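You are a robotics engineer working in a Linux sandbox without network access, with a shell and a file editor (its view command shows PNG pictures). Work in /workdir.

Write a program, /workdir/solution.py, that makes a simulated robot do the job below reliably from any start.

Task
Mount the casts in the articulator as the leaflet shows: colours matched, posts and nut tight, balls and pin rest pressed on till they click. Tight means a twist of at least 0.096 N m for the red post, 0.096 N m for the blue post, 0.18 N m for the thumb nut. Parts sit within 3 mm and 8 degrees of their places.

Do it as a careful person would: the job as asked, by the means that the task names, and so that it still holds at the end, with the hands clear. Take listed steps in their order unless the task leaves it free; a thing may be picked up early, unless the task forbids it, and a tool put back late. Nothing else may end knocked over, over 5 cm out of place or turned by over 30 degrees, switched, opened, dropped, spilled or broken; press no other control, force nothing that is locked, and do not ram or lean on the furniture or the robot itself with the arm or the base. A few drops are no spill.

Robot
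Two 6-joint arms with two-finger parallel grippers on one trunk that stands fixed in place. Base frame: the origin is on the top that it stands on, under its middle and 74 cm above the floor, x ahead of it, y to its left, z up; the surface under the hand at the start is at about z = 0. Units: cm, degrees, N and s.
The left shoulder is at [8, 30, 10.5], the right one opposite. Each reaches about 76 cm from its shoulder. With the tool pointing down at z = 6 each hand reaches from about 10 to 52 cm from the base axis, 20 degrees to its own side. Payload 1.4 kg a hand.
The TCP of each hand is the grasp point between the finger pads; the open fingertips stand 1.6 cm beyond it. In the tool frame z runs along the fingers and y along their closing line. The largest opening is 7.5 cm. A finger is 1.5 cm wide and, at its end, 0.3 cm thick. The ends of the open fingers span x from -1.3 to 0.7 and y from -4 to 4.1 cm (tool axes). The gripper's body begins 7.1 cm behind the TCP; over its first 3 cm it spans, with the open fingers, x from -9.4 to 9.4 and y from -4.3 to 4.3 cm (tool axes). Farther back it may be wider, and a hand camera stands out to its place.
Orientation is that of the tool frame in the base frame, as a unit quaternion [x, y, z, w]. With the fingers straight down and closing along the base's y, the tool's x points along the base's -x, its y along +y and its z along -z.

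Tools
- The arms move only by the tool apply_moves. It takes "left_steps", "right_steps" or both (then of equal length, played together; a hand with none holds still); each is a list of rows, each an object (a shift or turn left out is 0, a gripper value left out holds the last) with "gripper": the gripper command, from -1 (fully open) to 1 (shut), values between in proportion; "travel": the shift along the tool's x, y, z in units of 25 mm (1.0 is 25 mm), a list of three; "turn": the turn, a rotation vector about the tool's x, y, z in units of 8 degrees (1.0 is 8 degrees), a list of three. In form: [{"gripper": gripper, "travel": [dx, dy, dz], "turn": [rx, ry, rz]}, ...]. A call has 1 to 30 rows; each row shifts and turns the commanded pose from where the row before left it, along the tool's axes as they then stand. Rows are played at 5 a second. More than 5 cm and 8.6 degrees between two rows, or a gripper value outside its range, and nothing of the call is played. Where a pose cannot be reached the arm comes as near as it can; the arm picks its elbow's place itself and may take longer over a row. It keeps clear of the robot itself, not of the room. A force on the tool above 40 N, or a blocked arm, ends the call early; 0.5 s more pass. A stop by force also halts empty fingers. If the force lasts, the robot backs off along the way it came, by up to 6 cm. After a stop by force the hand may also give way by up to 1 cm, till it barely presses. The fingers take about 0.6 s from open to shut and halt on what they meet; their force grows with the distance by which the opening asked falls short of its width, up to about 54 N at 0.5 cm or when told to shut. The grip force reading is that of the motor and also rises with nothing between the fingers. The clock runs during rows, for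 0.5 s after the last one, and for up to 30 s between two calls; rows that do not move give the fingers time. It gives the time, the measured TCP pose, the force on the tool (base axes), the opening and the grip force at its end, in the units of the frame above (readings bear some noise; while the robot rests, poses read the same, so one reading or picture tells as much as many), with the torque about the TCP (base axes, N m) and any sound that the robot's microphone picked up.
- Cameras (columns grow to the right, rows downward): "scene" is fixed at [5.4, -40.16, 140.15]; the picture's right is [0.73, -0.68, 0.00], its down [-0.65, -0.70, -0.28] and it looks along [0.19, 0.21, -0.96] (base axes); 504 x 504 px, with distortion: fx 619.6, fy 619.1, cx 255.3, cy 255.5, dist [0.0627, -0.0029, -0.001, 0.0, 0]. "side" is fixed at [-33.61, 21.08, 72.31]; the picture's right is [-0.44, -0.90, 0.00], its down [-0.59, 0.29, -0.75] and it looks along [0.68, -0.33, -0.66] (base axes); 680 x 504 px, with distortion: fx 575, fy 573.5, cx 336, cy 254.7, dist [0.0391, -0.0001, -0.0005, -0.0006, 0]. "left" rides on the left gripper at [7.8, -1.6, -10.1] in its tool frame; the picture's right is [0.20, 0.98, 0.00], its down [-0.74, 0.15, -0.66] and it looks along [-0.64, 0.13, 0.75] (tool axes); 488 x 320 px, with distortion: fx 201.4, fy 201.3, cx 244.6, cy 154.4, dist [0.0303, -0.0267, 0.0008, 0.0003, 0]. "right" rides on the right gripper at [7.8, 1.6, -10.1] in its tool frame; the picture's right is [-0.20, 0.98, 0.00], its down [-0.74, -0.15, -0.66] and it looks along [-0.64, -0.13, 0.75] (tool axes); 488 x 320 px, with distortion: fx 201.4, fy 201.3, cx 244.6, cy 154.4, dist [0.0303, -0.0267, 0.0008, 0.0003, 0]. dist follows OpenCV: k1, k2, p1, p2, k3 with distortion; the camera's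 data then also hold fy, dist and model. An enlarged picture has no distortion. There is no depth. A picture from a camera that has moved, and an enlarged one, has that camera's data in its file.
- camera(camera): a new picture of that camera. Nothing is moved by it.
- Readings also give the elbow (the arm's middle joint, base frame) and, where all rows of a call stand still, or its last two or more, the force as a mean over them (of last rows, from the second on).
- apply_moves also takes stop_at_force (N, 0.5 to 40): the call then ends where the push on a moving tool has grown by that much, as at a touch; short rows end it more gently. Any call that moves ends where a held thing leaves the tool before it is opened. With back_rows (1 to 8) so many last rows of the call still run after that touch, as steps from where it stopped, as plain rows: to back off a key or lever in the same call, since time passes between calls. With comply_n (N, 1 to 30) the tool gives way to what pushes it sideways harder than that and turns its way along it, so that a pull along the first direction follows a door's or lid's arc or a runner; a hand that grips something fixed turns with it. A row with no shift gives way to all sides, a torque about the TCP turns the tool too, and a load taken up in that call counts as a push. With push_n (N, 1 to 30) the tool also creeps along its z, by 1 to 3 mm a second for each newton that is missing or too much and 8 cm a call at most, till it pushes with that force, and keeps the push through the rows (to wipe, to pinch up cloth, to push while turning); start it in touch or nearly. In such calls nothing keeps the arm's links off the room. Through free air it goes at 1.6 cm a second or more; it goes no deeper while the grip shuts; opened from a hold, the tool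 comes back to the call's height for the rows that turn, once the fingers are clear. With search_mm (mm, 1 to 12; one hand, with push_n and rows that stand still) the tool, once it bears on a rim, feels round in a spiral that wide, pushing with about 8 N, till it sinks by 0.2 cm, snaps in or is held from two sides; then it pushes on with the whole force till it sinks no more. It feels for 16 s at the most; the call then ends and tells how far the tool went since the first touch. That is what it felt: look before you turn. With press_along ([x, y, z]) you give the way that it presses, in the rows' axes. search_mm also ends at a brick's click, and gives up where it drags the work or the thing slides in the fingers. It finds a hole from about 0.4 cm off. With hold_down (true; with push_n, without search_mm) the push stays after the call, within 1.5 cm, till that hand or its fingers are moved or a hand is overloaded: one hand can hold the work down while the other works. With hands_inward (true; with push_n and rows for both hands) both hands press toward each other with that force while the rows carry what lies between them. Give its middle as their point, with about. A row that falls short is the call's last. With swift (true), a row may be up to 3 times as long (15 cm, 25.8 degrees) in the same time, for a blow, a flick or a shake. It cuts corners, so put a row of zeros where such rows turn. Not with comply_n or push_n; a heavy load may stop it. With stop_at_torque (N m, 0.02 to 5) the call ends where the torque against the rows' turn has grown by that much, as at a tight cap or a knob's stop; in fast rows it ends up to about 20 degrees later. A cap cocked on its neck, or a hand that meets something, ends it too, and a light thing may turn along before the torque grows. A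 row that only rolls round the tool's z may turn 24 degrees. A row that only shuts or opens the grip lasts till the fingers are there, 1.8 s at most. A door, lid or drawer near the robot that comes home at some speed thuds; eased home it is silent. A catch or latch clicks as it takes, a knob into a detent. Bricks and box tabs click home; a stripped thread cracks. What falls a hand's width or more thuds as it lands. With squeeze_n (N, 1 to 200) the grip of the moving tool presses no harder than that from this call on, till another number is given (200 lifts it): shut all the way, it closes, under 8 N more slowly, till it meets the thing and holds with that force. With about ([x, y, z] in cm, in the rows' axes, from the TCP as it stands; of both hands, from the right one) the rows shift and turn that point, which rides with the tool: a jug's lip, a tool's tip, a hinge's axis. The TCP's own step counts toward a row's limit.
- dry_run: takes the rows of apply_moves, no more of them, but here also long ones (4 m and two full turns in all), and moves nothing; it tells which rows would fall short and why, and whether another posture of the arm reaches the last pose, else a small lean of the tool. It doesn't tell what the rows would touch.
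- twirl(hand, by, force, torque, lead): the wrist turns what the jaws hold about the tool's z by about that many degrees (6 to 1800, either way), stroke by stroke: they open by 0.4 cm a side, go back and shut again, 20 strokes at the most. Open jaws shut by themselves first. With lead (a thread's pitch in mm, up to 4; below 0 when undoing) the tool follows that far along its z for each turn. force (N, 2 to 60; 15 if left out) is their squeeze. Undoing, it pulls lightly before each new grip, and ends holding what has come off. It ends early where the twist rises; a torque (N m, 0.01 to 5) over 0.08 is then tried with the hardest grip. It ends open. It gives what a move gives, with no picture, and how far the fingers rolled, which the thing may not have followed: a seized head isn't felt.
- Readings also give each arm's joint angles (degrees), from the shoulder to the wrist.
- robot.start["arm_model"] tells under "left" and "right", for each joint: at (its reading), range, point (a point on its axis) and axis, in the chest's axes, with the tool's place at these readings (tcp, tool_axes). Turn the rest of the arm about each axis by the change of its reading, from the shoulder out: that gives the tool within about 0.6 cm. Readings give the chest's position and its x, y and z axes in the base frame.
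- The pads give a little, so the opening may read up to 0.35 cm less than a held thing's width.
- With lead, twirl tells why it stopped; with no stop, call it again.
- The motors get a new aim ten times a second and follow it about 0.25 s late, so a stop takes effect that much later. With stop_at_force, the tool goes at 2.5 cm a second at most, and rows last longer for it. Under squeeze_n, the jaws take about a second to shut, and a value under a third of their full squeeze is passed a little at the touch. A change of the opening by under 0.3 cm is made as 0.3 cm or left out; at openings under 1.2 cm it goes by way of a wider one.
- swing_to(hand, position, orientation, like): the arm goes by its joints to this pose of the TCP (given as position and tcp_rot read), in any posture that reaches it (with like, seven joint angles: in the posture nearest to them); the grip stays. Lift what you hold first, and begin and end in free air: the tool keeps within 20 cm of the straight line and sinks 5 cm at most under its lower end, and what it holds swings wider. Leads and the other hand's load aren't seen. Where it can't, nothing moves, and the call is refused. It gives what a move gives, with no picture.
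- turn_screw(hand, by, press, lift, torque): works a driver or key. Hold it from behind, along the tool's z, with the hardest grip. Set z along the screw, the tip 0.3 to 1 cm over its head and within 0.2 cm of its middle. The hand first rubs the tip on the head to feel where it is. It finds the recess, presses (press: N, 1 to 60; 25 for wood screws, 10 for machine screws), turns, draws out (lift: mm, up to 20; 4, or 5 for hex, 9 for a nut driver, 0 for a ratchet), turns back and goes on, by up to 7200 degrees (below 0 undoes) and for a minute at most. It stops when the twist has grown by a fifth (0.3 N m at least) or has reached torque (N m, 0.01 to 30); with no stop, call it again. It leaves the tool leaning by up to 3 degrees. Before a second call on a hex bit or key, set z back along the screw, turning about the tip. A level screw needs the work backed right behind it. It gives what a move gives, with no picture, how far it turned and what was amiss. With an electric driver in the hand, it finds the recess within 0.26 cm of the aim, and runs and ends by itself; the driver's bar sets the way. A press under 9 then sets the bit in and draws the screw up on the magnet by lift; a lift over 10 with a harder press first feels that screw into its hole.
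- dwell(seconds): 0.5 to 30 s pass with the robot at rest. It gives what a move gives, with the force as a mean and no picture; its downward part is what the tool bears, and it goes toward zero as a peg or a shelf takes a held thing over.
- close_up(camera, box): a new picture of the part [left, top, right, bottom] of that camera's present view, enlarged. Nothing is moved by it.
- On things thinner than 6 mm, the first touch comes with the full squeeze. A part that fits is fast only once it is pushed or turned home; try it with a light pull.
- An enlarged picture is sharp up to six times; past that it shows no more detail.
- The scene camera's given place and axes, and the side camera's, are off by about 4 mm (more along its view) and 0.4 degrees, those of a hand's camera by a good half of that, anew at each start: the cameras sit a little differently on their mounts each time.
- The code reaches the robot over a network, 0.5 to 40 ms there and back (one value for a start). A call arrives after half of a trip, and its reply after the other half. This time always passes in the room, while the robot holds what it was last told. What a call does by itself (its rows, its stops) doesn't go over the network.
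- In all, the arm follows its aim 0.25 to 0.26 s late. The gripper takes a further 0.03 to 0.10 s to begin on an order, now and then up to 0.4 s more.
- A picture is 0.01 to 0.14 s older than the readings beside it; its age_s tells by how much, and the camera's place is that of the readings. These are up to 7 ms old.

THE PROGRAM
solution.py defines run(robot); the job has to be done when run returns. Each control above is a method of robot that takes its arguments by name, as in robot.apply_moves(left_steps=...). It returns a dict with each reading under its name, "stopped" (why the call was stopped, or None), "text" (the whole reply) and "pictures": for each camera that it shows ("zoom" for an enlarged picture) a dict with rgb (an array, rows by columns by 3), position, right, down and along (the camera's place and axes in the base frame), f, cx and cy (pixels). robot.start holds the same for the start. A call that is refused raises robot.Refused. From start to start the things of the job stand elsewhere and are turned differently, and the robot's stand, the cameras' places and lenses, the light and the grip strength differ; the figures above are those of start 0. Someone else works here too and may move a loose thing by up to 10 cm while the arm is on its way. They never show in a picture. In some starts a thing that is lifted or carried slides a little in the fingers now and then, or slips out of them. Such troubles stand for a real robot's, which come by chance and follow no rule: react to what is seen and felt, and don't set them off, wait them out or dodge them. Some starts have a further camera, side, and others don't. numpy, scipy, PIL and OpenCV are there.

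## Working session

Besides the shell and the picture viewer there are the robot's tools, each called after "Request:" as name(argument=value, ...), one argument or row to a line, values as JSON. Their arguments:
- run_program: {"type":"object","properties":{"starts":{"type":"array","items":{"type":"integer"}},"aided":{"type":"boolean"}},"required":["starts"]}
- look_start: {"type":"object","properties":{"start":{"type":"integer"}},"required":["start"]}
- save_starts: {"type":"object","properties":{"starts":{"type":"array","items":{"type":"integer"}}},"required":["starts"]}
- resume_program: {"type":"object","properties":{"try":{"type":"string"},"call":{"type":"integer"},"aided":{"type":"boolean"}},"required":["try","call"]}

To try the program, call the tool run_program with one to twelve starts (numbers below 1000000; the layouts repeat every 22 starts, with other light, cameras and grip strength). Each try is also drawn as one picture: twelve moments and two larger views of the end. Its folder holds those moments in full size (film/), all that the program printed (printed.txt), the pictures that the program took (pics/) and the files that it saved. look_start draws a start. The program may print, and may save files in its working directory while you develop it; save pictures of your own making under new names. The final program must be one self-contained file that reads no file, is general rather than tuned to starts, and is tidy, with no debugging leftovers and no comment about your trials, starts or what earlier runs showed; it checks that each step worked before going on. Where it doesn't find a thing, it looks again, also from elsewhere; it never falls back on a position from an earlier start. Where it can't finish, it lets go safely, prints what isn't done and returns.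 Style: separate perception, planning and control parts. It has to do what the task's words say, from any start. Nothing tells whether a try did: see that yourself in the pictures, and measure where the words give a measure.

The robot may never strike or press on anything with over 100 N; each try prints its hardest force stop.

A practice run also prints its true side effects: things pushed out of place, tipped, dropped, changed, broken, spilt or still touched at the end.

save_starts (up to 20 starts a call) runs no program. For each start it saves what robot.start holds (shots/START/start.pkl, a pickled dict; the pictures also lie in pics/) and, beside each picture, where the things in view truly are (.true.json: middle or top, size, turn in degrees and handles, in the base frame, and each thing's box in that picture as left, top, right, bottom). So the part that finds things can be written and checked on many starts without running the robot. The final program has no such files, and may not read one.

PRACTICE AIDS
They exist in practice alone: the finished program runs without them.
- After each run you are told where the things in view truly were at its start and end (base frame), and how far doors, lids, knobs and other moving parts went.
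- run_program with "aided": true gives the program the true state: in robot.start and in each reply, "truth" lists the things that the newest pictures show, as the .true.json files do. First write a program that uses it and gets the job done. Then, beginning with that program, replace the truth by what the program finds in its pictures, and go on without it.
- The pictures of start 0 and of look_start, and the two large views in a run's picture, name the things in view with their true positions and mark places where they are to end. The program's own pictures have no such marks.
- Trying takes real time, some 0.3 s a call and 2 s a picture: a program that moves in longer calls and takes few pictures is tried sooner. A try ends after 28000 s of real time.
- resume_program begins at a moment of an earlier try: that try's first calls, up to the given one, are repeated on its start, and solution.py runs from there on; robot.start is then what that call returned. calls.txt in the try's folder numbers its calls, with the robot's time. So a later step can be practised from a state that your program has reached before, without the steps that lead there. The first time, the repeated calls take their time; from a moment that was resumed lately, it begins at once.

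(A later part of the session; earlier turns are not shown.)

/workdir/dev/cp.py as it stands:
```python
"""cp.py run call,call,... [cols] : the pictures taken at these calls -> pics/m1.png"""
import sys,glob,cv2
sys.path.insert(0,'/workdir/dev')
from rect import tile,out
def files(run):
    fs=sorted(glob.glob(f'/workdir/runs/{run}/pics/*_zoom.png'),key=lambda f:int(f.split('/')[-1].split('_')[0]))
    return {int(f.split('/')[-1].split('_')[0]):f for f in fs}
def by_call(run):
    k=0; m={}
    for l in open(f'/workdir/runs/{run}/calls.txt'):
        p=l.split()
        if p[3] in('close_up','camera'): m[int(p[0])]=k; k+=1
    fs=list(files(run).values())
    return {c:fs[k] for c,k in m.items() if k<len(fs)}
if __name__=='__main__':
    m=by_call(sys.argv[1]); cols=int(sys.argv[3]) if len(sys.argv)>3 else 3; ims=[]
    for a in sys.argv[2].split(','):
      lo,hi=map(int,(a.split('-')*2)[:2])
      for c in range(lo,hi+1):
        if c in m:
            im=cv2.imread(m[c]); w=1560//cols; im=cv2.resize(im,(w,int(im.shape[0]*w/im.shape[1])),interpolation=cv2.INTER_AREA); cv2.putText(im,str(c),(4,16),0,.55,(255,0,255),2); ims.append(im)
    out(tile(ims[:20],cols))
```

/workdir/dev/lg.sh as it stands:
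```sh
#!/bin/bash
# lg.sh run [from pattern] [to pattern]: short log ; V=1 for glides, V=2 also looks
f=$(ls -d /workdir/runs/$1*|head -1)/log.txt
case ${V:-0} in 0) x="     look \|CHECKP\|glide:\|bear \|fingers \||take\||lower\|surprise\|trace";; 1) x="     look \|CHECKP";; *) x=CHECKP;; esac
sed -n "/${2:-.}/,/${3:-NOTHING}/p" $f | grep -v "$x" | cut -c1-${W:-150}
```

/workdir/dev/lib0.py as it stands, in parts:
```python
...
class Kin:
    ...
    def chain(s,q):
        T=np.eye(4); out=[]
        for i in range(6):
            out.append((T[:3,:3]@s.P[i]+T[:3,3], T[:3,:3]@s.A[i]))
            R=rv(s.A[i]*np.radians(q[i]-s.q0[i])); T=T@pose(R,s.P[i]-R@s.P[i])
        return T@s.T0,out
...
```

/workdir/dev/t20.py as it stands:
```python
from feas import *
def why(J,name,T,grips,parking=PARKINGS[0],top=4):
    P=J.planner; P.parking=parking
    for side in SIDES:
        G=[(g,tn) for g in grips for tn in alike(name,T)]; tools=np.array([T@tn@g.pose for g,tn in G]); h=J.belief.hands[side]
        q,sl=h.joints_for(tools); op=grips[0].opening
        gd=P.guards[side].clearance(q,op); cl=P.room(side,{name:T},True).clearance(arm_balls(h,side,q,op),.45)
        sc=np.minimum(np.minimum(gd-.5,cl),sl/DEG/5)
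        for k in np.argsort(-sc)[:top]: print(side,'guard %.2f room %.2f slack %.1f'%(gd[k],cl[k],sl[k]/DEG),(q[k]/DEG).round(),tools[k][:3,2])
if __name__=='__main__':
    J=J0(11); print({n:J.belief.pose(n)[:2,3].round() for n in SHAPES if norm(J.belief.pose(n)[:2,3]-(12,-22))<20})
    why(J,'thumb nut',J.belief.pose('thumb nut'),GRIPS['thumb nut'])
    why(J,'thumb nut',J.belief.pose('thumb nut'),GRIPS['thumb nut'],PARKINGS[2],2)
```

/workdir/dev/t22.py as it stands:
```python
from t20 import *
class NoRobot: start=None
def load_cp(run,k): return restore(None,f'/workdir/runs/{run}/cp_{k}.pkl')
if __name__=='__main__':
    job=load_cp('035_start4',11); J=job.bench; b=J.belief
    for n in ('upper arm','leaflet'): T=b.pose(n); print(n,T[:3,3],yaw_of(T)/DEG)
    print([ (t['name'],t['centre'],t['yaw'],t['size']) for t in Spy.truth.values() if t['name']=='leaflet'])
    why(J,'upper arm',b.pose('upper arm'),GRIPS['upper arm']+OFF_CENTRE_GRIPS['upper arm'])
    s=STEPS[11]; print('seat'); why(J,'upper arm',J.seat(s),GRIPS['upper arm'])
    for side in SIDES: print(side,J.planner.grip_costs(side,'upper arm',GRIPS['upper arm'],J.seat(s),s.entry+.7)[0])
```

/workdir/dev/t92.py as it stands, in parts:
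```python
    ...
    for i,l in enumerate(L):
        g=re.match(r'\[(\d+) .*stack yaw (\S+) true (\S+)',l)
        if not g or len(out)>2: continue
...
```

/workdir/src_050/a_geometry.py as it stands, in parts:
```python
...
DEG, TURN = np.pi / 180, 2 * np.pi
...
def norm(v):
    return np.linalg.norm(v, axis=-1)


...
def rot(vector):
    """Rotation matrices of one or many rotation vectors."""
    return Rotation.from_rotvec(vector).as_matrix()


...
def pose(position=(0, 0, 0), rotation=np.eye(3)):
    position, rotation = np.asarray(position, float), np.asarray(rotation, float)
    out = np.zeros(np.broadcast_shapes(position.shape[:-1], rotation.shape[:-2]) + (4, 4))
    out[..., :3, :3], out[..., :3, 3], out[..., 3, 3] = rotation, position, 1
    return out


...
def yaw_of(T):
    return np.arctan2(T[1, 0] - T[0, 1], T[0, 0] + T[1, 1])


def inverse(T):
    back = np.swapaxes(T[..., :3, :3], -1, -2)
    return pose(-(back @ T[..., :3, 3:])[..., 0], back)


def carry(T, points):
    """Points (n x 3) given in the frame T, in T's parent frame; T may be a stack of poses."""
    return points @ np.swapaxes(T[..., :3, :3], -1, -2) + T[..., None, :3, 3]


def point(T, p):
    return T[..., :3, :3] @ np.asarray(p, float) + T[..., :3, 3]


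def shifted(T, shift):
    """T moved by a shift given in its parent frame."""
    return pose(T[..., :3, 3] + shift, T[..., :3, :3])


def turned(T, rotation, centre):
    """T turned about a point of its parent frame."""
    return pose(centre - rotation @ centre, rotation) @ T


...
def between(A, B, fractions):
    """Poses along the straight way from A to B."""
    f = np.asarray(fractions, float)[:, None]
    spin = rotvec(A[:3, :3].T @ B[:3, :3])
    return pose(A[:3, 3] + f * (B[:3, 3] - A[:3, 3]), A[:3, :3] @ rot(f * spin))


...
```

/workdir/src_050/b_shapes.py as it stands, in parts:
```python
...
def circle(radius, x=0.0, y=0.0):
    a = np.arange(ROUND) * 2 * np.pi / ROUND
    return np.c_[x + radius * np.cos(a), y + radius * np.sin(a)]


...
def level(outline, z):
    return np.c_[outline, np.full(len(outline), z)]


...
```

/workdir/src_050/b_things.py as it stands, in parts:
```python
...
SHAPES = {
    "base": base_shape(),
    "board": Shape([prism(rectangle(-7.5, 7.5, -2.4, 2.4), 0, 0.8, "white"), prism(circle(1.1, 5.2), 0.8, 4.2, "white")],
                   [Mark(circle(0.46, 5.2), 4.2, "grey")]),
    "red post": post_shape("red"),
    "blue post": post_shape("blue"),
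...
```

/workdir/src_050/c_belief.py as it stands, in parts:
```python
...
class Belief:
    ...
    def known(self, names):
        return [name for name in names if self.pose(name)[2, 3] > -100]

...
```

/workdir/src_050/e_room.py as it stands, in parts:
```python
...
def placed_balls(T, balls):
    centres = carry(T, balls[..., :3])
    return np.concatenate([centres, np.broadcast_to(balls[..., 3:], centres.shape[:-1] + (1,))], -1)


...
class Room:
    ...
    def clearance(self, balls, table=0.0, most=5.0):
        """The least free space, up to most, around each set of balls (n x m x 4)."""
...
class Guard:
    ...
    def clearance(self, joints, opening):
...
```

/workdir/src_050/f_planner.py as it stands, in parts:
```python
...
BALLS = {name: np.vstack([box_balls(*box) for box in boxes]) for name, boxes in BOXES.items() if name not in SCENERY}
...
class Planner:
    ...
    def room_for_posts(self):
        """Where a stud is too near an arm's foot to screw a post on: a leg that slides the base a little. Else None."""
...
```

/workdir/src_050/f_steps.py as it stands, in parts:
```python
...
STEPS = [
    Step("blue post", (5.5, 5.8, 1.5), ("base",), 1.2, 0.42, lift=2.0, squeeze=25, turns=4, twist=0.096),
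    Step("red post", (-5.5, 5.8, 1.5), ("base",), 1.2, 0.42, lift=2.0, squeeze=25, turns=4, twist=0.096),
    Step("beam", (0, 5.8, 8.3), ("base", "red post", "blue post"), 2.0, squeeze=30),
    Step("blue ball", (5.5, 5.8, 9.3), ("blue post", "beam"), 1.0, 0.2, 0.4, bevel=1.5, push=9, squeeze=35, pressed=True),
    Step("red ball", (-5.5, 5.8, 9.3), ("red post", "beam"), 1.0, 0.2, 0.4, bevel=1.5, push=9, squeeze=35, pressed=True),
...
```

```bash
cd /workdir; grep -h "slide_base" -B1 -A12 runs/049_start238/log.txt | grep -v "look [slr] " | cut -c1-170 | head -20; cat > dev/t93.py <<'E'
from t22 import *
job=load_cp('050_start238',0); J=job.bench; P=J.planner; b=J.belief
T=b.pose('base'); print(T[:3,3],yaw_of(T)/DEG, [n for n in SHAPES if not b.known([n])])
feet=np.array([h.chain.foot for h in b.hands.values()])
room_at=lambda B: norm(carry(B,np.array([s.seat for s in STEPS[:2]]))[:,None]-feet).min()
middle,room=point(T,SHAPES['base'].centre),P.room('left',{'base':None},True)
goals=[shifted(turned(T,rot(yaw*DEG*Z),middle),sh) for sh in level(np.vstack([circle(3.4)[::2],circle(2)[::5]]),0) for yaw in range(-18,19,6)]
print(room_at(T),'now',room.clearance(placed_balls(T[None],BALLS['base']),np.inf))
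for g in sorted(goals,key=room_at,reverse=True)[:60:4]:
    c=room.clearance(placed_balls(between(T,g,(.5,1)),BALLS['base']),np.inf)
    print('%.1f'%room_at(g),(point(g,SHAPES['base'].centre)-middle)[:2],'%.0f'%(yaw_of(g@inverse(T))/DEG),c)
t=time.process_time(); print(P.room_for_posts(),time.process_time()-t)
E
cd dev; python3 t93.py
```

```text
[249 420s]    cal [ 1.23  0.26 -0.13] [-0.24  0.31 -0.57  0.07 -0.29  3.84 -0.9   1.73] mount [  7.98  -1.83 -10.03]
[249 420s] ||slide_base leg(right grip(tilt 0) [ 23.63 -24.59  -0.  ] c2.7 last)
[260 433s]   truth base [20.9, -22.9, 1.4] yaw 142.0 tilt 0 [0.0, 2.7] belief [ 20.94 -23.17   1.5 ] yaw 142.0 tilt 0.0
[261 435s]    fingers 6.4 34.4 {'squeeze_n': 40}
[264 439s]    fingers 7.49 0.7 {}
[266 440s]   truth base [23.9, -23.2, 1.4] yaw 122.0 tilt 0 [0.0, 2.7] belief [ 24.07 -23.86   1.5 ] yaw 122.7 tilt 0.0
[266 440s]    plan leg(right grip(tilt 10) [ 15.67 -22.72   1.5 ] c3.1 last) -14.999999999999998
[266 440s] ||take right blue post grip(tilt 10)
[267 442s]    swing right [ 0.   0.2 -0.1 -0.1 -0.1  0. ]
[ 20.89 -23.36  -0.  ] 141.99330976241683 []
8.986232376155362 now [1.08]
14.1 [2.   2.75] -18 [ 1.44 -0.06]
13.4 [2.   2.75] -12 [ 1.35 -0.11]
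13.2 [3.4 0. ] -18 [1.85 0.51]
12.7 [0.  3.4] -12 [0.95 1.13]
12.5 [1.05 3.23] -6 [1.53 0.23]
12.3 [2.   2.75] 0 [ 1.32 -0.34]
12.1 [2. 0.] -18 [1.93 1.49]
12.0 [0.  3.4] -6 [1.   0.95]
11.9 [ 3.23 -1.05] -12 [2.31 1.51]
11.9 [2.75 2.  ] 18 [1.25 0.28]
11.6 [3.4 0. ] 12 [ 1.42 -0.67]
11.5 [ 2. -0.] -12 [1.95 1.62]
11.4 [1.41 1.41] -6 [1.71 1.04]
11.2 [-2.    2.75] -18 [-0.07 -0.24]
11.2 [1.05 3.23] 12 [1.62 1.46]
Leg(side='right', grip=Grip(pose=array([[ 0.  ,  1.  ,  0.  ,  0.  ],
       [ 1.  , -0.  ,  0.  , -4.  ],
       [ 0.  ,  0.  , -1.  ,  2.05],
       [ 0.  ,  0.  ,  0.  ,  1.  ]]), width=6.4, cost=0.5, spare=1.3, skew=0.0), goal=array([[ -0.56,  -0.83,  -0.  ,  20.75],
       [  0.83,  -0.56,   0.  , -19.82],
       [ -0.  ,   0.  ,   1.  ,  -0.  ],
       [  0.  ,   0.  ,   0.  ,   1.  ]]), cost=np.float64(2.7189096112081095), last=True) 0.07177498800000004
```

```bash
cd /workdir && V=2 W=190 dev/lg.sh 050_start236 "^.30[0-9] " "^.43[3-9] " | grep -v "at truth\|confirm\|search \|swing" | head -70
```

```text
[300 474s]     look l beam m0.78 l7 d0.08 | blue post m0.90 l9 d0.08 | blue ball m0.84 l10 d0.17
[301 474s]     look s beam m0.86 l35 d0.27 | blue post m0.00 l0 d0.01 | blue ball m0.96 l2 d0.87 | base m0.58 l104 d0.10
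[305 477s]     look l beam m0.82 l7 d0.08 | blue post m0.88 l8 d0.06 | blue ball m0.79 l11 d0.17
[305 477s]    = blue ball: true xy [0.07 0.03] z [10.7, 13.3] yaw -12 tilt 0 | belief [0.03 0.01 1.37] yaw 167.5 tilt 0.5
[306 478s]    glide: miss [ 0.13 -0.09  0.25] F [-4.   4.6 -0.1] (10.1, 0)
[307 478s]     look l beam m0.81 l10 d0.10 | blue post m0.76 l5 d0.09 | blue ball m0.73 l8 d0.13
[308 480s]    glide: miss [-0.03 -0.16  0.51] F [-1.9  5.5  5.2] (10.1, 0)
[309 480s]     look l beam m0.80 l10 d0.09 | blue post m0.82 l7 d0.09 | blue ball m0.75 l8 d0.11
[310 481s]    bear 3 [ 0.1  -0.01 -0.22] [ 0.2 -3.  -0.6]
[311 481s]     look l beam m0.83 l10 d0.13 | blue post m0.76 l6 d0.09 | blue ball m0.76 l9 d0.15
[312 482s]    bear 6 [ 0.04  0.03 -0.37] [-1.9 -4.9  2.8]
[313 482s]     look l beam m0.84 l10 d0.07 | blue post m0.71 l5 d0.03 | blue ball m0.77 l9 d0.16
[314 483s]     > apply_moves {'left hand out of reach, approached as far as the arm can': "row 1 (row 1: the arm would meet the robot's body; short by 2.1 cm and 5.0 degrees)"}
[314 483s]    halts []
[314 483s] ||||||TROUBLE in bear_down : the left arm came too near to the robot @ ['bear_down', 'command', 'call']
[314 483s] |recover blue ball the left arm came too near to the robot
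[315 484s]    astray 0.08 0.45 0.4
[316 485s] |||set_down left blue ball .
[320 490s]     look s upper arm m0.09 l84 d0.64
[320 490s]    gone scene ['upper arm']
[320 490s] ||||TROUBLE in set_down : the upper arm is not where it was @ ['set_down', 'go_over', 'look_round']
[320 490s] |recover blue ball the upper arm is not where it was
[321 492s]    astray 50.46 -5.83 90.0
[322 493s] ||find [upper arm]
[365 566s]     > apply_moves {'stopped': 'stopped in row 5 (left hand): the held thing left the tool; the commanded pose is now the measured one', 'heard': 'thud', 'stopped in row 5 (left ha
[365 566s] ||||TROUBLE in look_down_on : a part slipped out of the left hand @ ['look_down_on', 'go', 'travel', 'command', 'call']
[368 571s]    look down on [ 12. -52.   0.] right
[370 578s]    look down on [12. 32.  0.] right
[376 588s]    look down on [40. 28.  0.] left
[381 595s]    look down on [  8. -40.   0.] left
[388 606s]    look down on [0. 0. 0.] right
[393 620s]    look down on [ 0. 52.  0.] right
[399 630s]    look down on [20. 56.  0.] left
[401 634s]    look down on [56. 52.  0.] left
[402 634s] ||||TROUBLE in look_down_on : no hand gets a view there @ ['look_down_on']
[404 639s]    look down on [ 36. -60.   0.] right
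[406 644s]    look down on [ -4. -60.   0.] right
[409 650s]    look down on [52. 24.  0.] left
[413 659s]    look down on [-8. 20.  0.] right
[418 666s]    look down on [ 8. 36.  0.] right
[424 677s]    look down on [-8. -8.  0.] left
[432 677s]     look s base m0.00 l161 d0.18
[432 677s]    gone scene ['base']
[432 677s] ||find [base]
```

```bash
cd /workdir && python3 dev/cp.py 050_start236 301,309,313,319,320,323,366,367,431 3; awk '$1>=313 && $1<=323' runs/050_start236/calls.txt | cut -c1-200; sed -n 60,207p src/g_arm.py
```

```text
313 482.0 s close_up
314 483.0 s apply_moves
315 484.0 s dwell
316 484.9 s apply_moves
317 486.4 s swing_to
318 490.3 s apply_moves
319 490.3 s close_up
320 490.6 s close_up
321 491.8 s dwell
322 492.6 s apply_moves
323 492.6 s close_up

    @property
    def twist(self):
        """The torque about the upright that works against a clockwise turn, with the joints' friction in it."""
        return self.reading[f"{self.side}_wrist_torque"][2]

    def call(self, control, **arguments):
        try:
            self.reading = getattr(self.robot, control)(**arguments)
        except self.robot.Refused as refusal:
            self.lose_aim()
            raise Trouble(f"the robot refused a move: {refusal}") from refusal
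        for side in SIDES:
            self.belief.follow(side, self.reading)
            self.eyes.openings[side] = self.reading[f"{side}_grip_width"]
        self.clicked |= bool(re.search("snap|click", self.reading.get("heard") or ""))
        if self.reading["stopped"] or "out of reach" in self.reading["text"]:
            self.lose_aim()
        if "left the tool" in (self.reading["stopped"] or ""):
            raise Trouble(f"a part slipped out of the {self.side} hand")
        leant, self.leaning = self.leaning, " leant on " in self.reading["text"]
        if self.leaning and not leant:
            raise Touched(f"the {self.side} arm touched something")
        short = re.search(r"short by ([\d.]+) cm and ([\d.]+) deg", self.reading["text"])
        if short and "would meet" in self.reading["text"]:
            self.guard.note_halt(self.hand.joints, self.opening)
            raise Halted(f"the {self.side} arm came too near to the robot")
        if short and (float(short[1]) > 1 or float(short[2]) > 4):
            raise Trouble(f"the {self.side} arm fell {short[0]}rees")
        return self.reading

    def lose_aim(self):
        """After a stop or a control that moves by itself, the commanded pose is only roughly known."""
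        self.aim, self.aim_known = self.chain.forward(self.hand.joints + self.droop), False

    def regain_aim(self):
        """Each relative move takes the commanded pose a little astray; where it has gone far, set it anew."""
        if not self.aim_known or np.abs(self.droop).max() > 0.5 * DEG:
            self.swing(self.hand.joints)

    def swing(self, joints):
        """Command a posture that is very near outright."""
        self.aim, self.droop = self.chain.forward(self.chain.within(joints)), np.zeros(6)
        with contextlib.suppress(Trouble):
            self.call("swing_to", hand=self.side, position=self.aim[:3, 3].tolist(),
                      orientation=Rotation.from_matrix(self.aim[:3, :3]).as_quat().tolist(),
                      like=self.reading[f"{self.side}_joint angles"])
            self.aim_known = not self.reading["stopped"]

    def command(self, postures, gripper=None):
        """Command these postures one after the other."""
        aims = [self.aim, *self.chain.forward(self.chain.within(np.array(postures)))]
        rows = [(row, b) for a, b in zip(aims, aims[1:]) for row in rows_between(a, b)]
        for first in range(0, len(rows), 30):
            steps = [row if gripper is None else dict(row, gripper=gripper) for row, _ in rows[first:first + 30]]
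            self.aim = aims[-1]
            if self.call("apply_moves", **{f"{self.side}_steps": steps})["stopped"]:
                raise Touched(f"the {self.side} arm was {self.reading['stopped']}")

    def _postures(self, way):
        """The postures for true poses that lead on from here in small steps."""
        postures, slack = self.hand.joints_for(way)
        if slack.min() < -5 * DEG or np.abs(np.diff(postures, axis=0, prepend=[self.hand.joints])).max() > 25 * DEG:
            raise Trouble(f"the {self.side} arm does not reach there")
        return postures

    def _lead(self, goal):
        """The readings at which the joints are truly at goal, and how far the command must lead them."""
        way = goal - self.hand.joints - self.hand.play
        goal = goal - np.clip(self.hand.play - 5 * way, -self.hand.PLAY, self.hand.PLAY)
        return goal, self.droop + np.clip(2.3 * (goal - self.hand.joints), -FRICTION, FRICTION)

    def travel(self, route, opening=None):
        """Follow a route of postures through free air."""
        self.regain_aim()
        way = np.vstack([route[:1]] + [joint_way(a, b, 0.5)[1:] for a, b in zip(route, route[1:])])
        poses = self.chain.forward(way)
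        steps = step_of(inverse(poses[:-1]) @ poses[1:])
        effort = np.r_[0, np.cumsum(np.maximum(norm(steps[:, :3]) / 4.2, norm(steps[:, 3:]) / (7.6 * DEG)) + 1e-6)]
        paces = np.convolve(np.ones(int(effort[-1]) + 1), (0.3, 0.4, 0.3))
        marks = np.cumsum(paces) * effort[-1] / paces.sum()
        postures = np.array([np.interp(marks, effort, column) for column in way.T]).T
        lead = self.droop + np.clip(np.diff(postures, axis=0, prepend=way[:1]), -FRICTION, FRICTION)
        try:
            self.command(postures + lead, None if opening is None else gripper_value(opening))
        except Touched:
            self.back_out(way)
            raise
        if (np.abs(self.hand.joints - way[-1]) > FRICTION + 0.3 * DEG).any():
            self.swing(way[-1])

    def back_out(self, way):
        """Go back a little along a way on which the arm has met something, and shun that posture from now on."""
        met = self.hand.joints
        here = norm((way - met) * JOINT_WEIGHTS).argmin()
        self.command(way[max(here - 15, 0):here + 1:3][::-1] + self.droop)
        if norm((self.hand.joints - met) * JOINT_WEIGHTS) > 4:
            self.guard.touches.append(met)

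    def glide(self, T, pace=1.0, learn=True):
        """Move straight to the true pose T, by pace cm a row at most."""
        distance, angle = gap(self.pose, T)
        count = int(max(distance / pace, angle / (4 * DEG))) + 1
        way = self._postures(between(self.pose, T, np.arange(1, count + 1) / count))
        goal, lead = self._lead(way[-1])
        self.command(way + (goal - way[-1]) + lead)
        if learn:
            self.droop += 0.45 * np.clip(goal - self.hand.joints, -0.6 * DEG, 0.6 * DEG)
            self.droop = self.droop.clip(-1.5 * DEG, 1.5 * DEG)

    def relax(self):
        """Stop pushing."""
        self.glide(self.pose, learn=False)

    def _give(self, joints, at, force):
        """How far the command must lie beyond postures for a point of the tool to push down with a force."""
        return -force * self.chain.rates(joints + self.hand.joint_errors(joints), at)[..., 2, :] / STIFFNESS

    def trace(self, way, push=0.0):
        """Follow true poses that lie a row apart, pushing down with a force."""
        postures = self._postures(way)
        lead = self.droop + np.clip(2 * np.diff(postures, axis=0), -FRICTION, FRICTION)
        self.command(postures[1:] + lead + self._give(postures[1:], (0, 0, 0), push))

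    def bear_down(self, T, at, force):
        """Aim at the true pose T, and so far beyond it that a point of the tool pushes down with that force."""
        joints = self.hand.joints_for(T)[0]
        self.command([joints + self.droop + self._give(joints, at, force)] * 2)

    def settle(self, T, at=(0, 0, 0), within=(0.06, 0.15), tries=5, pace=1.0):
        """Glide till a point of the tool is where T puts it, within a level and an upright tolerance."""
        droop = self.droop.copy()
        for attempt in range(tries):
            miss = point(T, at) - point(self.pose, at)
            if norm(miss[:2]) < within[0] and abs(miss[2]) < within[1] and gap(self.pose, T)[1] < 0.8 * DEG:
                return
            if attempt > 1 and norm(miss) > 0.7:
                self.droop = droop
                self.guard.touches.append(self.hand.joints)
                raise Touched(f"something holds the {self.side} hand back")
            self.glide(T, pace)

    def fingers(self, opening, **options):
        return self.call("apply_moves", **{f"{self.side}_steps": [{"gripper": gripper_value(opening)}]}, **options)


def gripper_value(opening):
    return float(np.clip(1 - 2 * opening / FULL_OPENING, -1, 1))
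```

View /workdir/pics/m1.png

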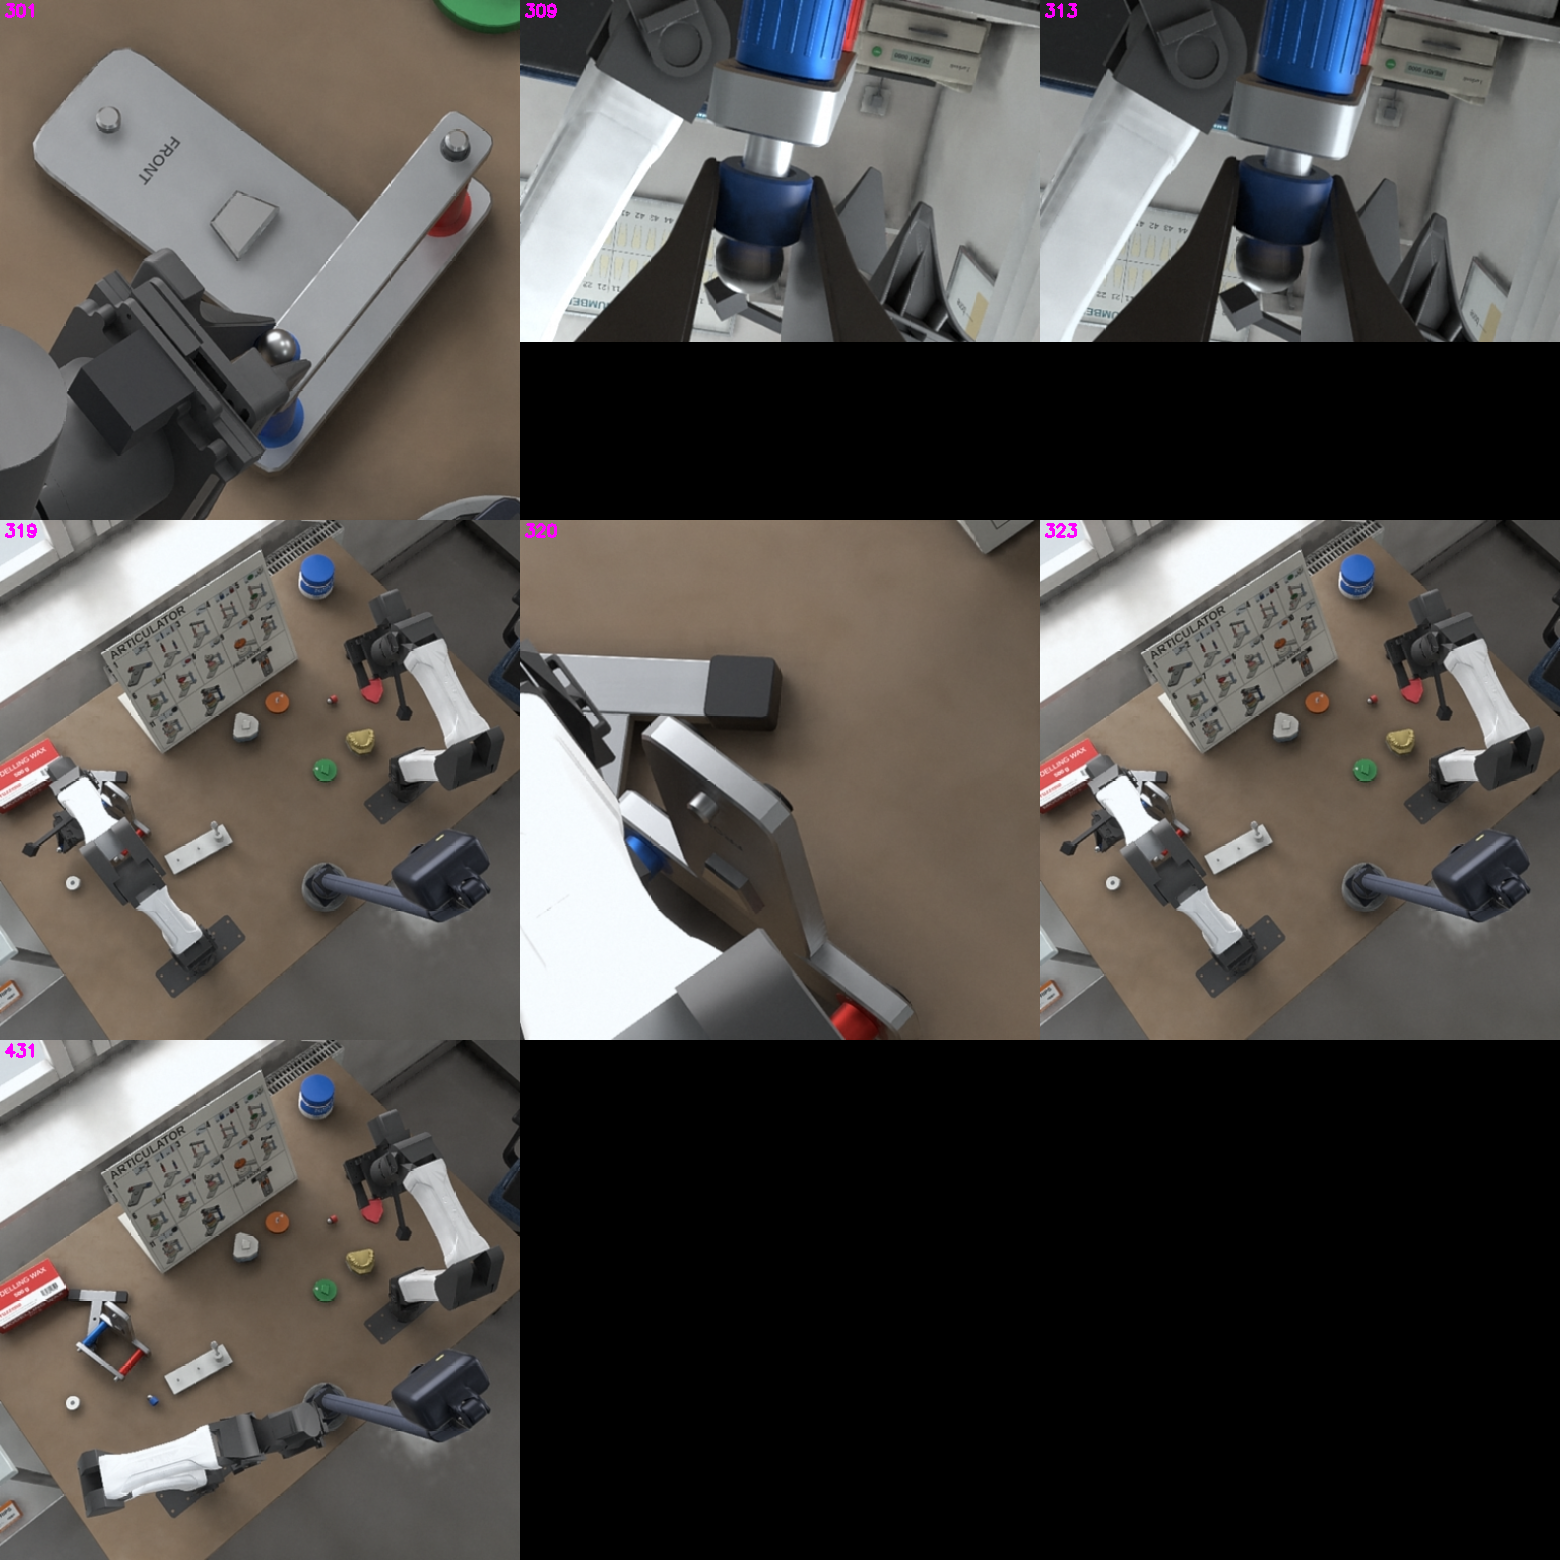

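```bash
cd /workdir && V=2 W=150 dev/lg.sh 050_start235 "^.316 " "^.36[4-9] " | grep -v "at truth\|confirm\|search \|swing\|look [slr] \|surprise" | head -32; echo; V=2 W=150 dev/lg.sh 050_start227 "^.39[0-9] " "^.44[0-9] " | grep -v "swing\|surprise" | head -48
```

```text
[316 487s]    gone left ['blue ball']
[316 487s] ||||TROUBLE in reach_for : the blue ball is not where it was @ ['reach_for', 'go_over', 'look_round']
[316 487s] |recover blue ball the blue ball is not where it was
[317 489s]    astray 30.46 -8.39 90.1
[318 490s]    fingers 4.42 0.0 {}
[319 492s] ||find [blue ball]
[328 492s]    astray 38.13 -8.39 90.1
[328 492s]    plan leg(right grip(tilt 100) [17.91 -3.91  0.89] c3.5 relay) -14.999999999999998
[329 504s] ||take right blue ball grip(tilt 100)
[329 504s] ||||TROUBLE in reach_for : something is in the right arm's way @ ['reach_for', 'go_over', 'go', 'route']
[329 504s] |recover blue ball something is in the right arm's way
[330 505s]    astray 38.13 -8.39 90.1
[331 506s]    fingers 7.5 0.0 {}
[333 507s]    astray 38.13 -8.39 90.1
[333 507s]    plan leg(right grip(tilt 100) [17.91 -3.91  0.89] c3.6 relay) -14.999999999999998
[333 507s] ||take right blue ball grip(tilt 100)
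[333 507s] ||||TROUBLE in reach_for : something is in the right arm's way @ ['reach_for', 'go_over', 'go', 'route']
[333 507s] |recover blue ball something is in the right arm's way
[334 510s]    astray 38.13 -8.39 90.1
[335 511s]    fingers 7.5 0.0 {}
[337 512s]    astray 38.13 -8.39 90.1
[337 512s]    plan leg(right grip(tilt 100) [17.91 -3.91  0.89] c4.0 relay) -14.999999999999998
[337 512s] ||take right blue ball grip(tilt 100)
[337 512s] ||||TROUBLE in reach_for : something is in the right arm's way @ ['reach_for', 'go_over', 'go', 'route']
[337 512s] |recover blue ball something is in the right arm's way
[338 516s]    astray 38.13 -8.39 90.1
[339 516s]    fingers 7.5 0.2 {}
[341 517s]    astray 38.13 -8.39 90.1
[341 517s]    plan leg(right grip(tilt 100) [12.29 -9.    0.89] c4.5 relay) -14.999999999999998
[341 517s] ||take right blue ball grip(tilt 100)
[341 517s] ||||TROUBLE in reach_for : something is in the right arm's way @ ['reach_for', 'go_over', 'go', 'route']
[341 517s] |recover blue ball something is in the right arm's way

[390 583s]     look r beam m0.76 l9 d0.12 | red post m0.70 l1 d0.06 | red ball m0.72 l11 d0.35 | base m0.80 l43 d0.28
[391 584s]    bear 6 [-0.07  0.14 -0.04] [ 0.5 -1.   4.3]
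[392 584s]     look r beam m0.66 l9 d0.13 | red post m0.66 l1 d0.10 | red ball m0.73 l11 d0.36 | base m0.79 l42 d0.41
[393 585s]    bear 9 [-0.19  0.29 -0.13] [ 0.8 -1.6  6.4]
[394 585s]     look r beam m0.59 l9 d0.24 | red post m0.07 l1 d0.10 | red ball m0.70 l11 d0.34 | base m0.70 l42 d0.34
[395 586s]    glide: miss [0.11 0.02 0.45] F [ 2.4 -1.3  1.2] (10.2, 2)
[395 586s]    sank to 0.87 True [-0.03  0.    0.  ] 10.2 2
[395 586s]    = red ball: true xy [-0.02  0.08] z [10.2, 12.9] yaw 155 tilt 2 | belief [ 0.31 -0.11  0.87] yaw -25.5 tilt 1.5
[396 587s]    fingers 3.12 0.1 {}
[398 588s]     look r beam m0.91 l13 d0.62 | red post m0.61 l3 d0.35 | red ball m0.57 l14 d0.65 | base m0.92 l20 d0.58
[398 588s]    astray 0.28 0.18 1.2
[398 588s] ||press red ball
[400 598s]     look r beam m0.87 l19 d0.07 | red post m0.89 l2 d0.04 | red ball m0.59 l14 d0.47
[402 599s]     look r beam m0.74 l21 d0.03 | red post m0.85 l2 d0.04 | red ball m0.79 l11 d0.19 | base m0.81 l17 d0.09
[404 600s]     look r beam m0.75 l21 d0.17 | red post m0.86 l2 d0.06 | red ball m0.78 l11 d0.33 | base m0.84 l16 d0.17
[405 602s]    bear 0 [-0.07  0.01  0.14] [0.3 1.1 1.8]
[406 602s]    bear 4 [-0.04  0.06  0.08] [ 0.2 -0.4  2.5]
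[407 603s]    bear 8 [ 0.07  0.13 -0.01] [-1.   0.9  6.4]
[408 604s]    bear 12 [ 0.1   0.13 -0.08] [-1.3 -0.7 10.4]
[409 605s]    bear 16 [ 0.14  0.17 -0.12] [-0.5  0.  13.4]
[410 606s]    bear 20 [ 0.11  0.13 -0.15] [ 0.2  1.4 20.2]
[411 607s]    bear 24 [ 0.1   0.11 -0.2 ] [ 0.3  0.8 21.9]
[412 608s]    bear 28 [ 0.04  0.03 -0.33] [ 0.1  0.1 24.3]
[413 609s]    bear 32 [ 0.03 -0.   -0.51] [-0.8 -0.6 27.4]
[414 610s]    bear 36 [ 0.04 -0.   -0.7 ] [ 1.3  1.1 30.2]
[415 611s] |||TROUBLE in press : the red ball did not click @ ['press']
[415 611s] |recover red ball the red ball did not click
[416 612s]    astray 0.10 0.54 8.5
[417 613s]    fingers 2.34 0.0 {}
[419 614s] ||press red ball
[421 619s]     look r beam m0.85 l20 d0.05 | red post m0.78 l2 d0.05 | red ball m0.67 l13 d0.41 | base m0.90 l6 d0.06
[423 620s]     look r beam m0.82 l17 d0.03 | red post m0.73 l1 d0.03 | red ball m0.81 l10 d0.60
[425 622s]     look r beam m0.87 l17 d0.06 | red post m0.76 l1 d0.03 | red ball m0.83 l9 d0.30
[426 623s]    bear 0 [0.03 0.03 0.23] [0.5 0.3 0.8]
[427 624s]    bear 4 [-0.01  0.2  -0.14] [-0.4  0.   1.8]
[428 625s]    bear 8 [-0.08  0.3  -0.25] [ 0.9 -0.5  5.8]
[429 626s]    bear 12 [-0.08  0.34 -0.29] [ 2.   0.4 10.2]
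[430 626s]    bear 16 [-0.07  0.37 -0.33] [ 0.5  0.3 13.4]
[431 627s]    bear 20 [-0.09  0.4  -0.39] [ 0.3 -1.  16.4]
[432 628s]    bear 24 [-0.07  0.37 -0.46] [-0.1 -0.5 19.4]
[433 629s]    bear 28 [-0.06  0.39 -0.5 ] [-1.1 -0.1 23.8]
[434 630s]    bear 32 [-0.09  0.35 -0.63] [-0.4 -0.3 26.5]
[435 631s]    bear 36 [-0.13  0.37 -0.89] [-0.5 -2.7 27.3]
[436 632s] |||TROUBLE in press : the red ball did not click @ ['press']
[436 632s] |recover red ball the red ball did not click
[437 633s]    astray 0.04 0.71 9.7
[438 634s]    fingers 2.36 0.0 {}
[440 636s] ||press red ball
```

```bash
cd /workdir && V=2 W=150 dev/lg.sh 050_start205 "^.42[0-9] " "^.45[1-9] " | grep -v "swing\|surprise" | head -40; grep -h "arrow" runs/050_*/log.txt | awk '{print $4,$5,$7,$8,$9,$10,$11}' | awk '$3=="False" || $4<0.5 || $5>0.3' | head -20; for r in runs/050_*; do echo "$(basename $r): $(grep -h 'stack yaw' $r/log.txt | sed 's/.*stack yaw //; s/ true /\//' | tr '\n' ' ')"; done
```

```text
[421 627s]     look r beam m0.78 l20 d0.10 | red post m0.45 l1 d0.05 | red ball m0.71 l11 d0.15 | base m0.70 l91 d0.09
[425 630s]     look r beam m0.74 l9 d0.15 | red post m0.50 l1 d0.05 | red ball m0.71 l10 d0.40 | base m0.84 l45 d0.22
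[426 630s]     look s beam m0.92 l39 d0.34 | red post m0.72 l2 d0.04 | red ball m0.47 l11 d0.98 | base m0.62 l148 d0.27
[428 632s]     look r beam m0.76 l8 d0.15 | red post m0.69 l1 d0.04 | red ball m0.70 l10 d0.41 | base m0.85 l44 d0.20
[428 632s]    = red ball: true xy [-0.22 -0.01] z [10.7, 13.2] yaw 155 tilt 0 | belief [-0.09 -0.02  1.2 ] yaw -24.6 tilt 0.5
[429 633s]    glide: miss [0.04 0.07 0.18] F [ 0.2 -0.4  3.1] (10.2, 0)
[430 633s]     look r beam m0.74 l8 d0.11 | red post m0.53 l1 d0.03 | red ball m0.69 l10 d0.45 | base m0.84 l42 d0.22
[431 634s]    glide: miss [0.04 0.12 0.46] F [ 0.6 -0.7  3.3] (10.1, 1)
[432 634s]     look r beam m0.76 l8 d0.13 | red post m0.63 l1 d0.04 | red ball m0.70 l10 d0.42 | base m0.84 l43 d0.24
[433 636s]    bear 3 [-0.03  0.15  0.09] [0.6 2.9 1.7]
[434 636s]     look r beam m0.73 l8 d0.10 | red post m0.64 l1 d0.08 | red ball m0.71 l10 d0.39 | base m0.85 l42 d0.27
[435 637s]    bear 6 [-0.07  0.14 -0.02] [-0.6  0.9  0.9]
[436 637s]     look r beam m0.74 l8 d0.13 | red post m0.73 l1 d0.09 | red ball m0.73 l10 d0.38 | base m0.84 l42 d0.38
[437 638s]    bear 9 [-0.15  0.25 -0.06] [ 1.3 -0.2  7. ]
[438 638s]     look r beam m0.63 l8 d0.18 | red post m0.40 l1 d0.11 | red ball m0.71 l10 d0.41 | base m0.77 l42 d0.29
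[439 639s]    glide: miss [0.05 0.   0.47] F [-1.3  1.9 -1.8] (10.3, 2)
[439 639s]    sank to 0.98 True [-0.03  0.    0.  ] 10.3 2
[439 639s]    = red ball: true xy [-0.11  0.28] z [10.3, 12.9] yaw 156 tilt 2 | belief [ 0.21 -0.07  0.98] yaw -24.8 tilt 1.2
[440 640s]     > apply_moves {'heard': 'thud'}
[440 640s]    fingers 3.13 0.1 {}
[442 642s]     look r beam m0.85 l12 d0.42 | red post m0.44 l3 d0.16 | red ball m0.38 l13 d0.65 | base m0.95 l26 d0.44
[443 642s]     look s beam m0.95 l37 d0.87 | red post m0.81 l1 d0.08 | red ball m0.31 l12 d2.81 | base m0.64 l41 d0.15
[446 651s]     look r beam m0.90 l18 d0.10 | red post m0.94 l2 d0.07 | red ball m0.21 l15 d0.22 | base m0.90 l63 d0.10
[448 656s]     look r beam m0.87 l29 d0.10 | red post m0.70 l4 d0.06 | red ball m0.27 l12 d0.60 | base m0.86 l47 d0.18
[450 663s]     look r beam m0.83 l26 d0.10 | red post m0.87 l3 d0.09 | red ball m0.16 l11 d0.49 | base m0.89 l11 d0.12
[450 663s] |||TROUBLE in check_seated : the red ball is not where it was @ ['check_seated']
[450 663s] |recover red ball the red ball is not where it was
[451 664s]    astray 0.14 0.18 1.1
right green True 0.13 0.13 21 107
scene orange False 0.05 0.93 117 109
scene green True 0.00 0.24 -138 109
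scene green True 0.00 0.00 -180 38
right green True 0.15 0.15 27 108
scene green True 0.00 0.00 -180 58
left orange True 0.22 0.13 -12 108
scene green True 0.00 0.00 -180 32
left green True 0.05 0.34 57 108
left orange True 0.04 0.09 33 108
050_start205: -9.4/-9 -1.0/-2 -0.7/-3 -1.8/-3 -2.0/-3 -1.5/-3 -1.1/-2 -0.7/-2 -1.8/-2 -1.2/-2 -0.9/-2 -1.8/-2 -1.1/-2 -0.9/-2 -1.3/-2 -1.4/-2 -1.5/-2 -0.7/-2 
050_start217: -9.5/-10 0.0/1 -0.4/-1 1.3/-1 0.4/-1 0.4/-1 
050_start226: -9.2/-10 0.2/2 1.4/1 1.6/1 2.0/1 1.7/1 
050_start227: -8.7/-9 2.2/3 0.8/0 1.2/0 0.9/0 1.4/0 
050_start228: -8.3/-10 1.3/2 1.9/1 1.6/1 1.5/1 1.7/1 
050_start231: -7.8/-10 3.5/2 -3.5/-5 5.4/4 -2.9/-5 4.8/2 3.6/2 4.3/2 3.9/2 
050_start233: -9.2/-9 0.1/3 1.6/1 1.6/1 2.0/1 2.0/1 
050_start234: -9.2/-9 3.7/5 -5.7/-5 4.3/7 -3.7/-4 4.5/4 4.5/4 4.4/4 4.2/4 
050_start235: -7.8/-10 0.4/0 -0.2/-1 0.7/-1 -0.1/-1 -0.2/-1 
050_start236: -8.3/-10 0.1/-1 -0.7/-2 -2.0/-2 -1.7/-2 -0.8/-2 
050_start237: -10.4/-10 -2.9/-2 -1.4/0 -0.8/-2 -0.4/-2 -0.6/-2 -0.8/-2 
050_start238: 
```

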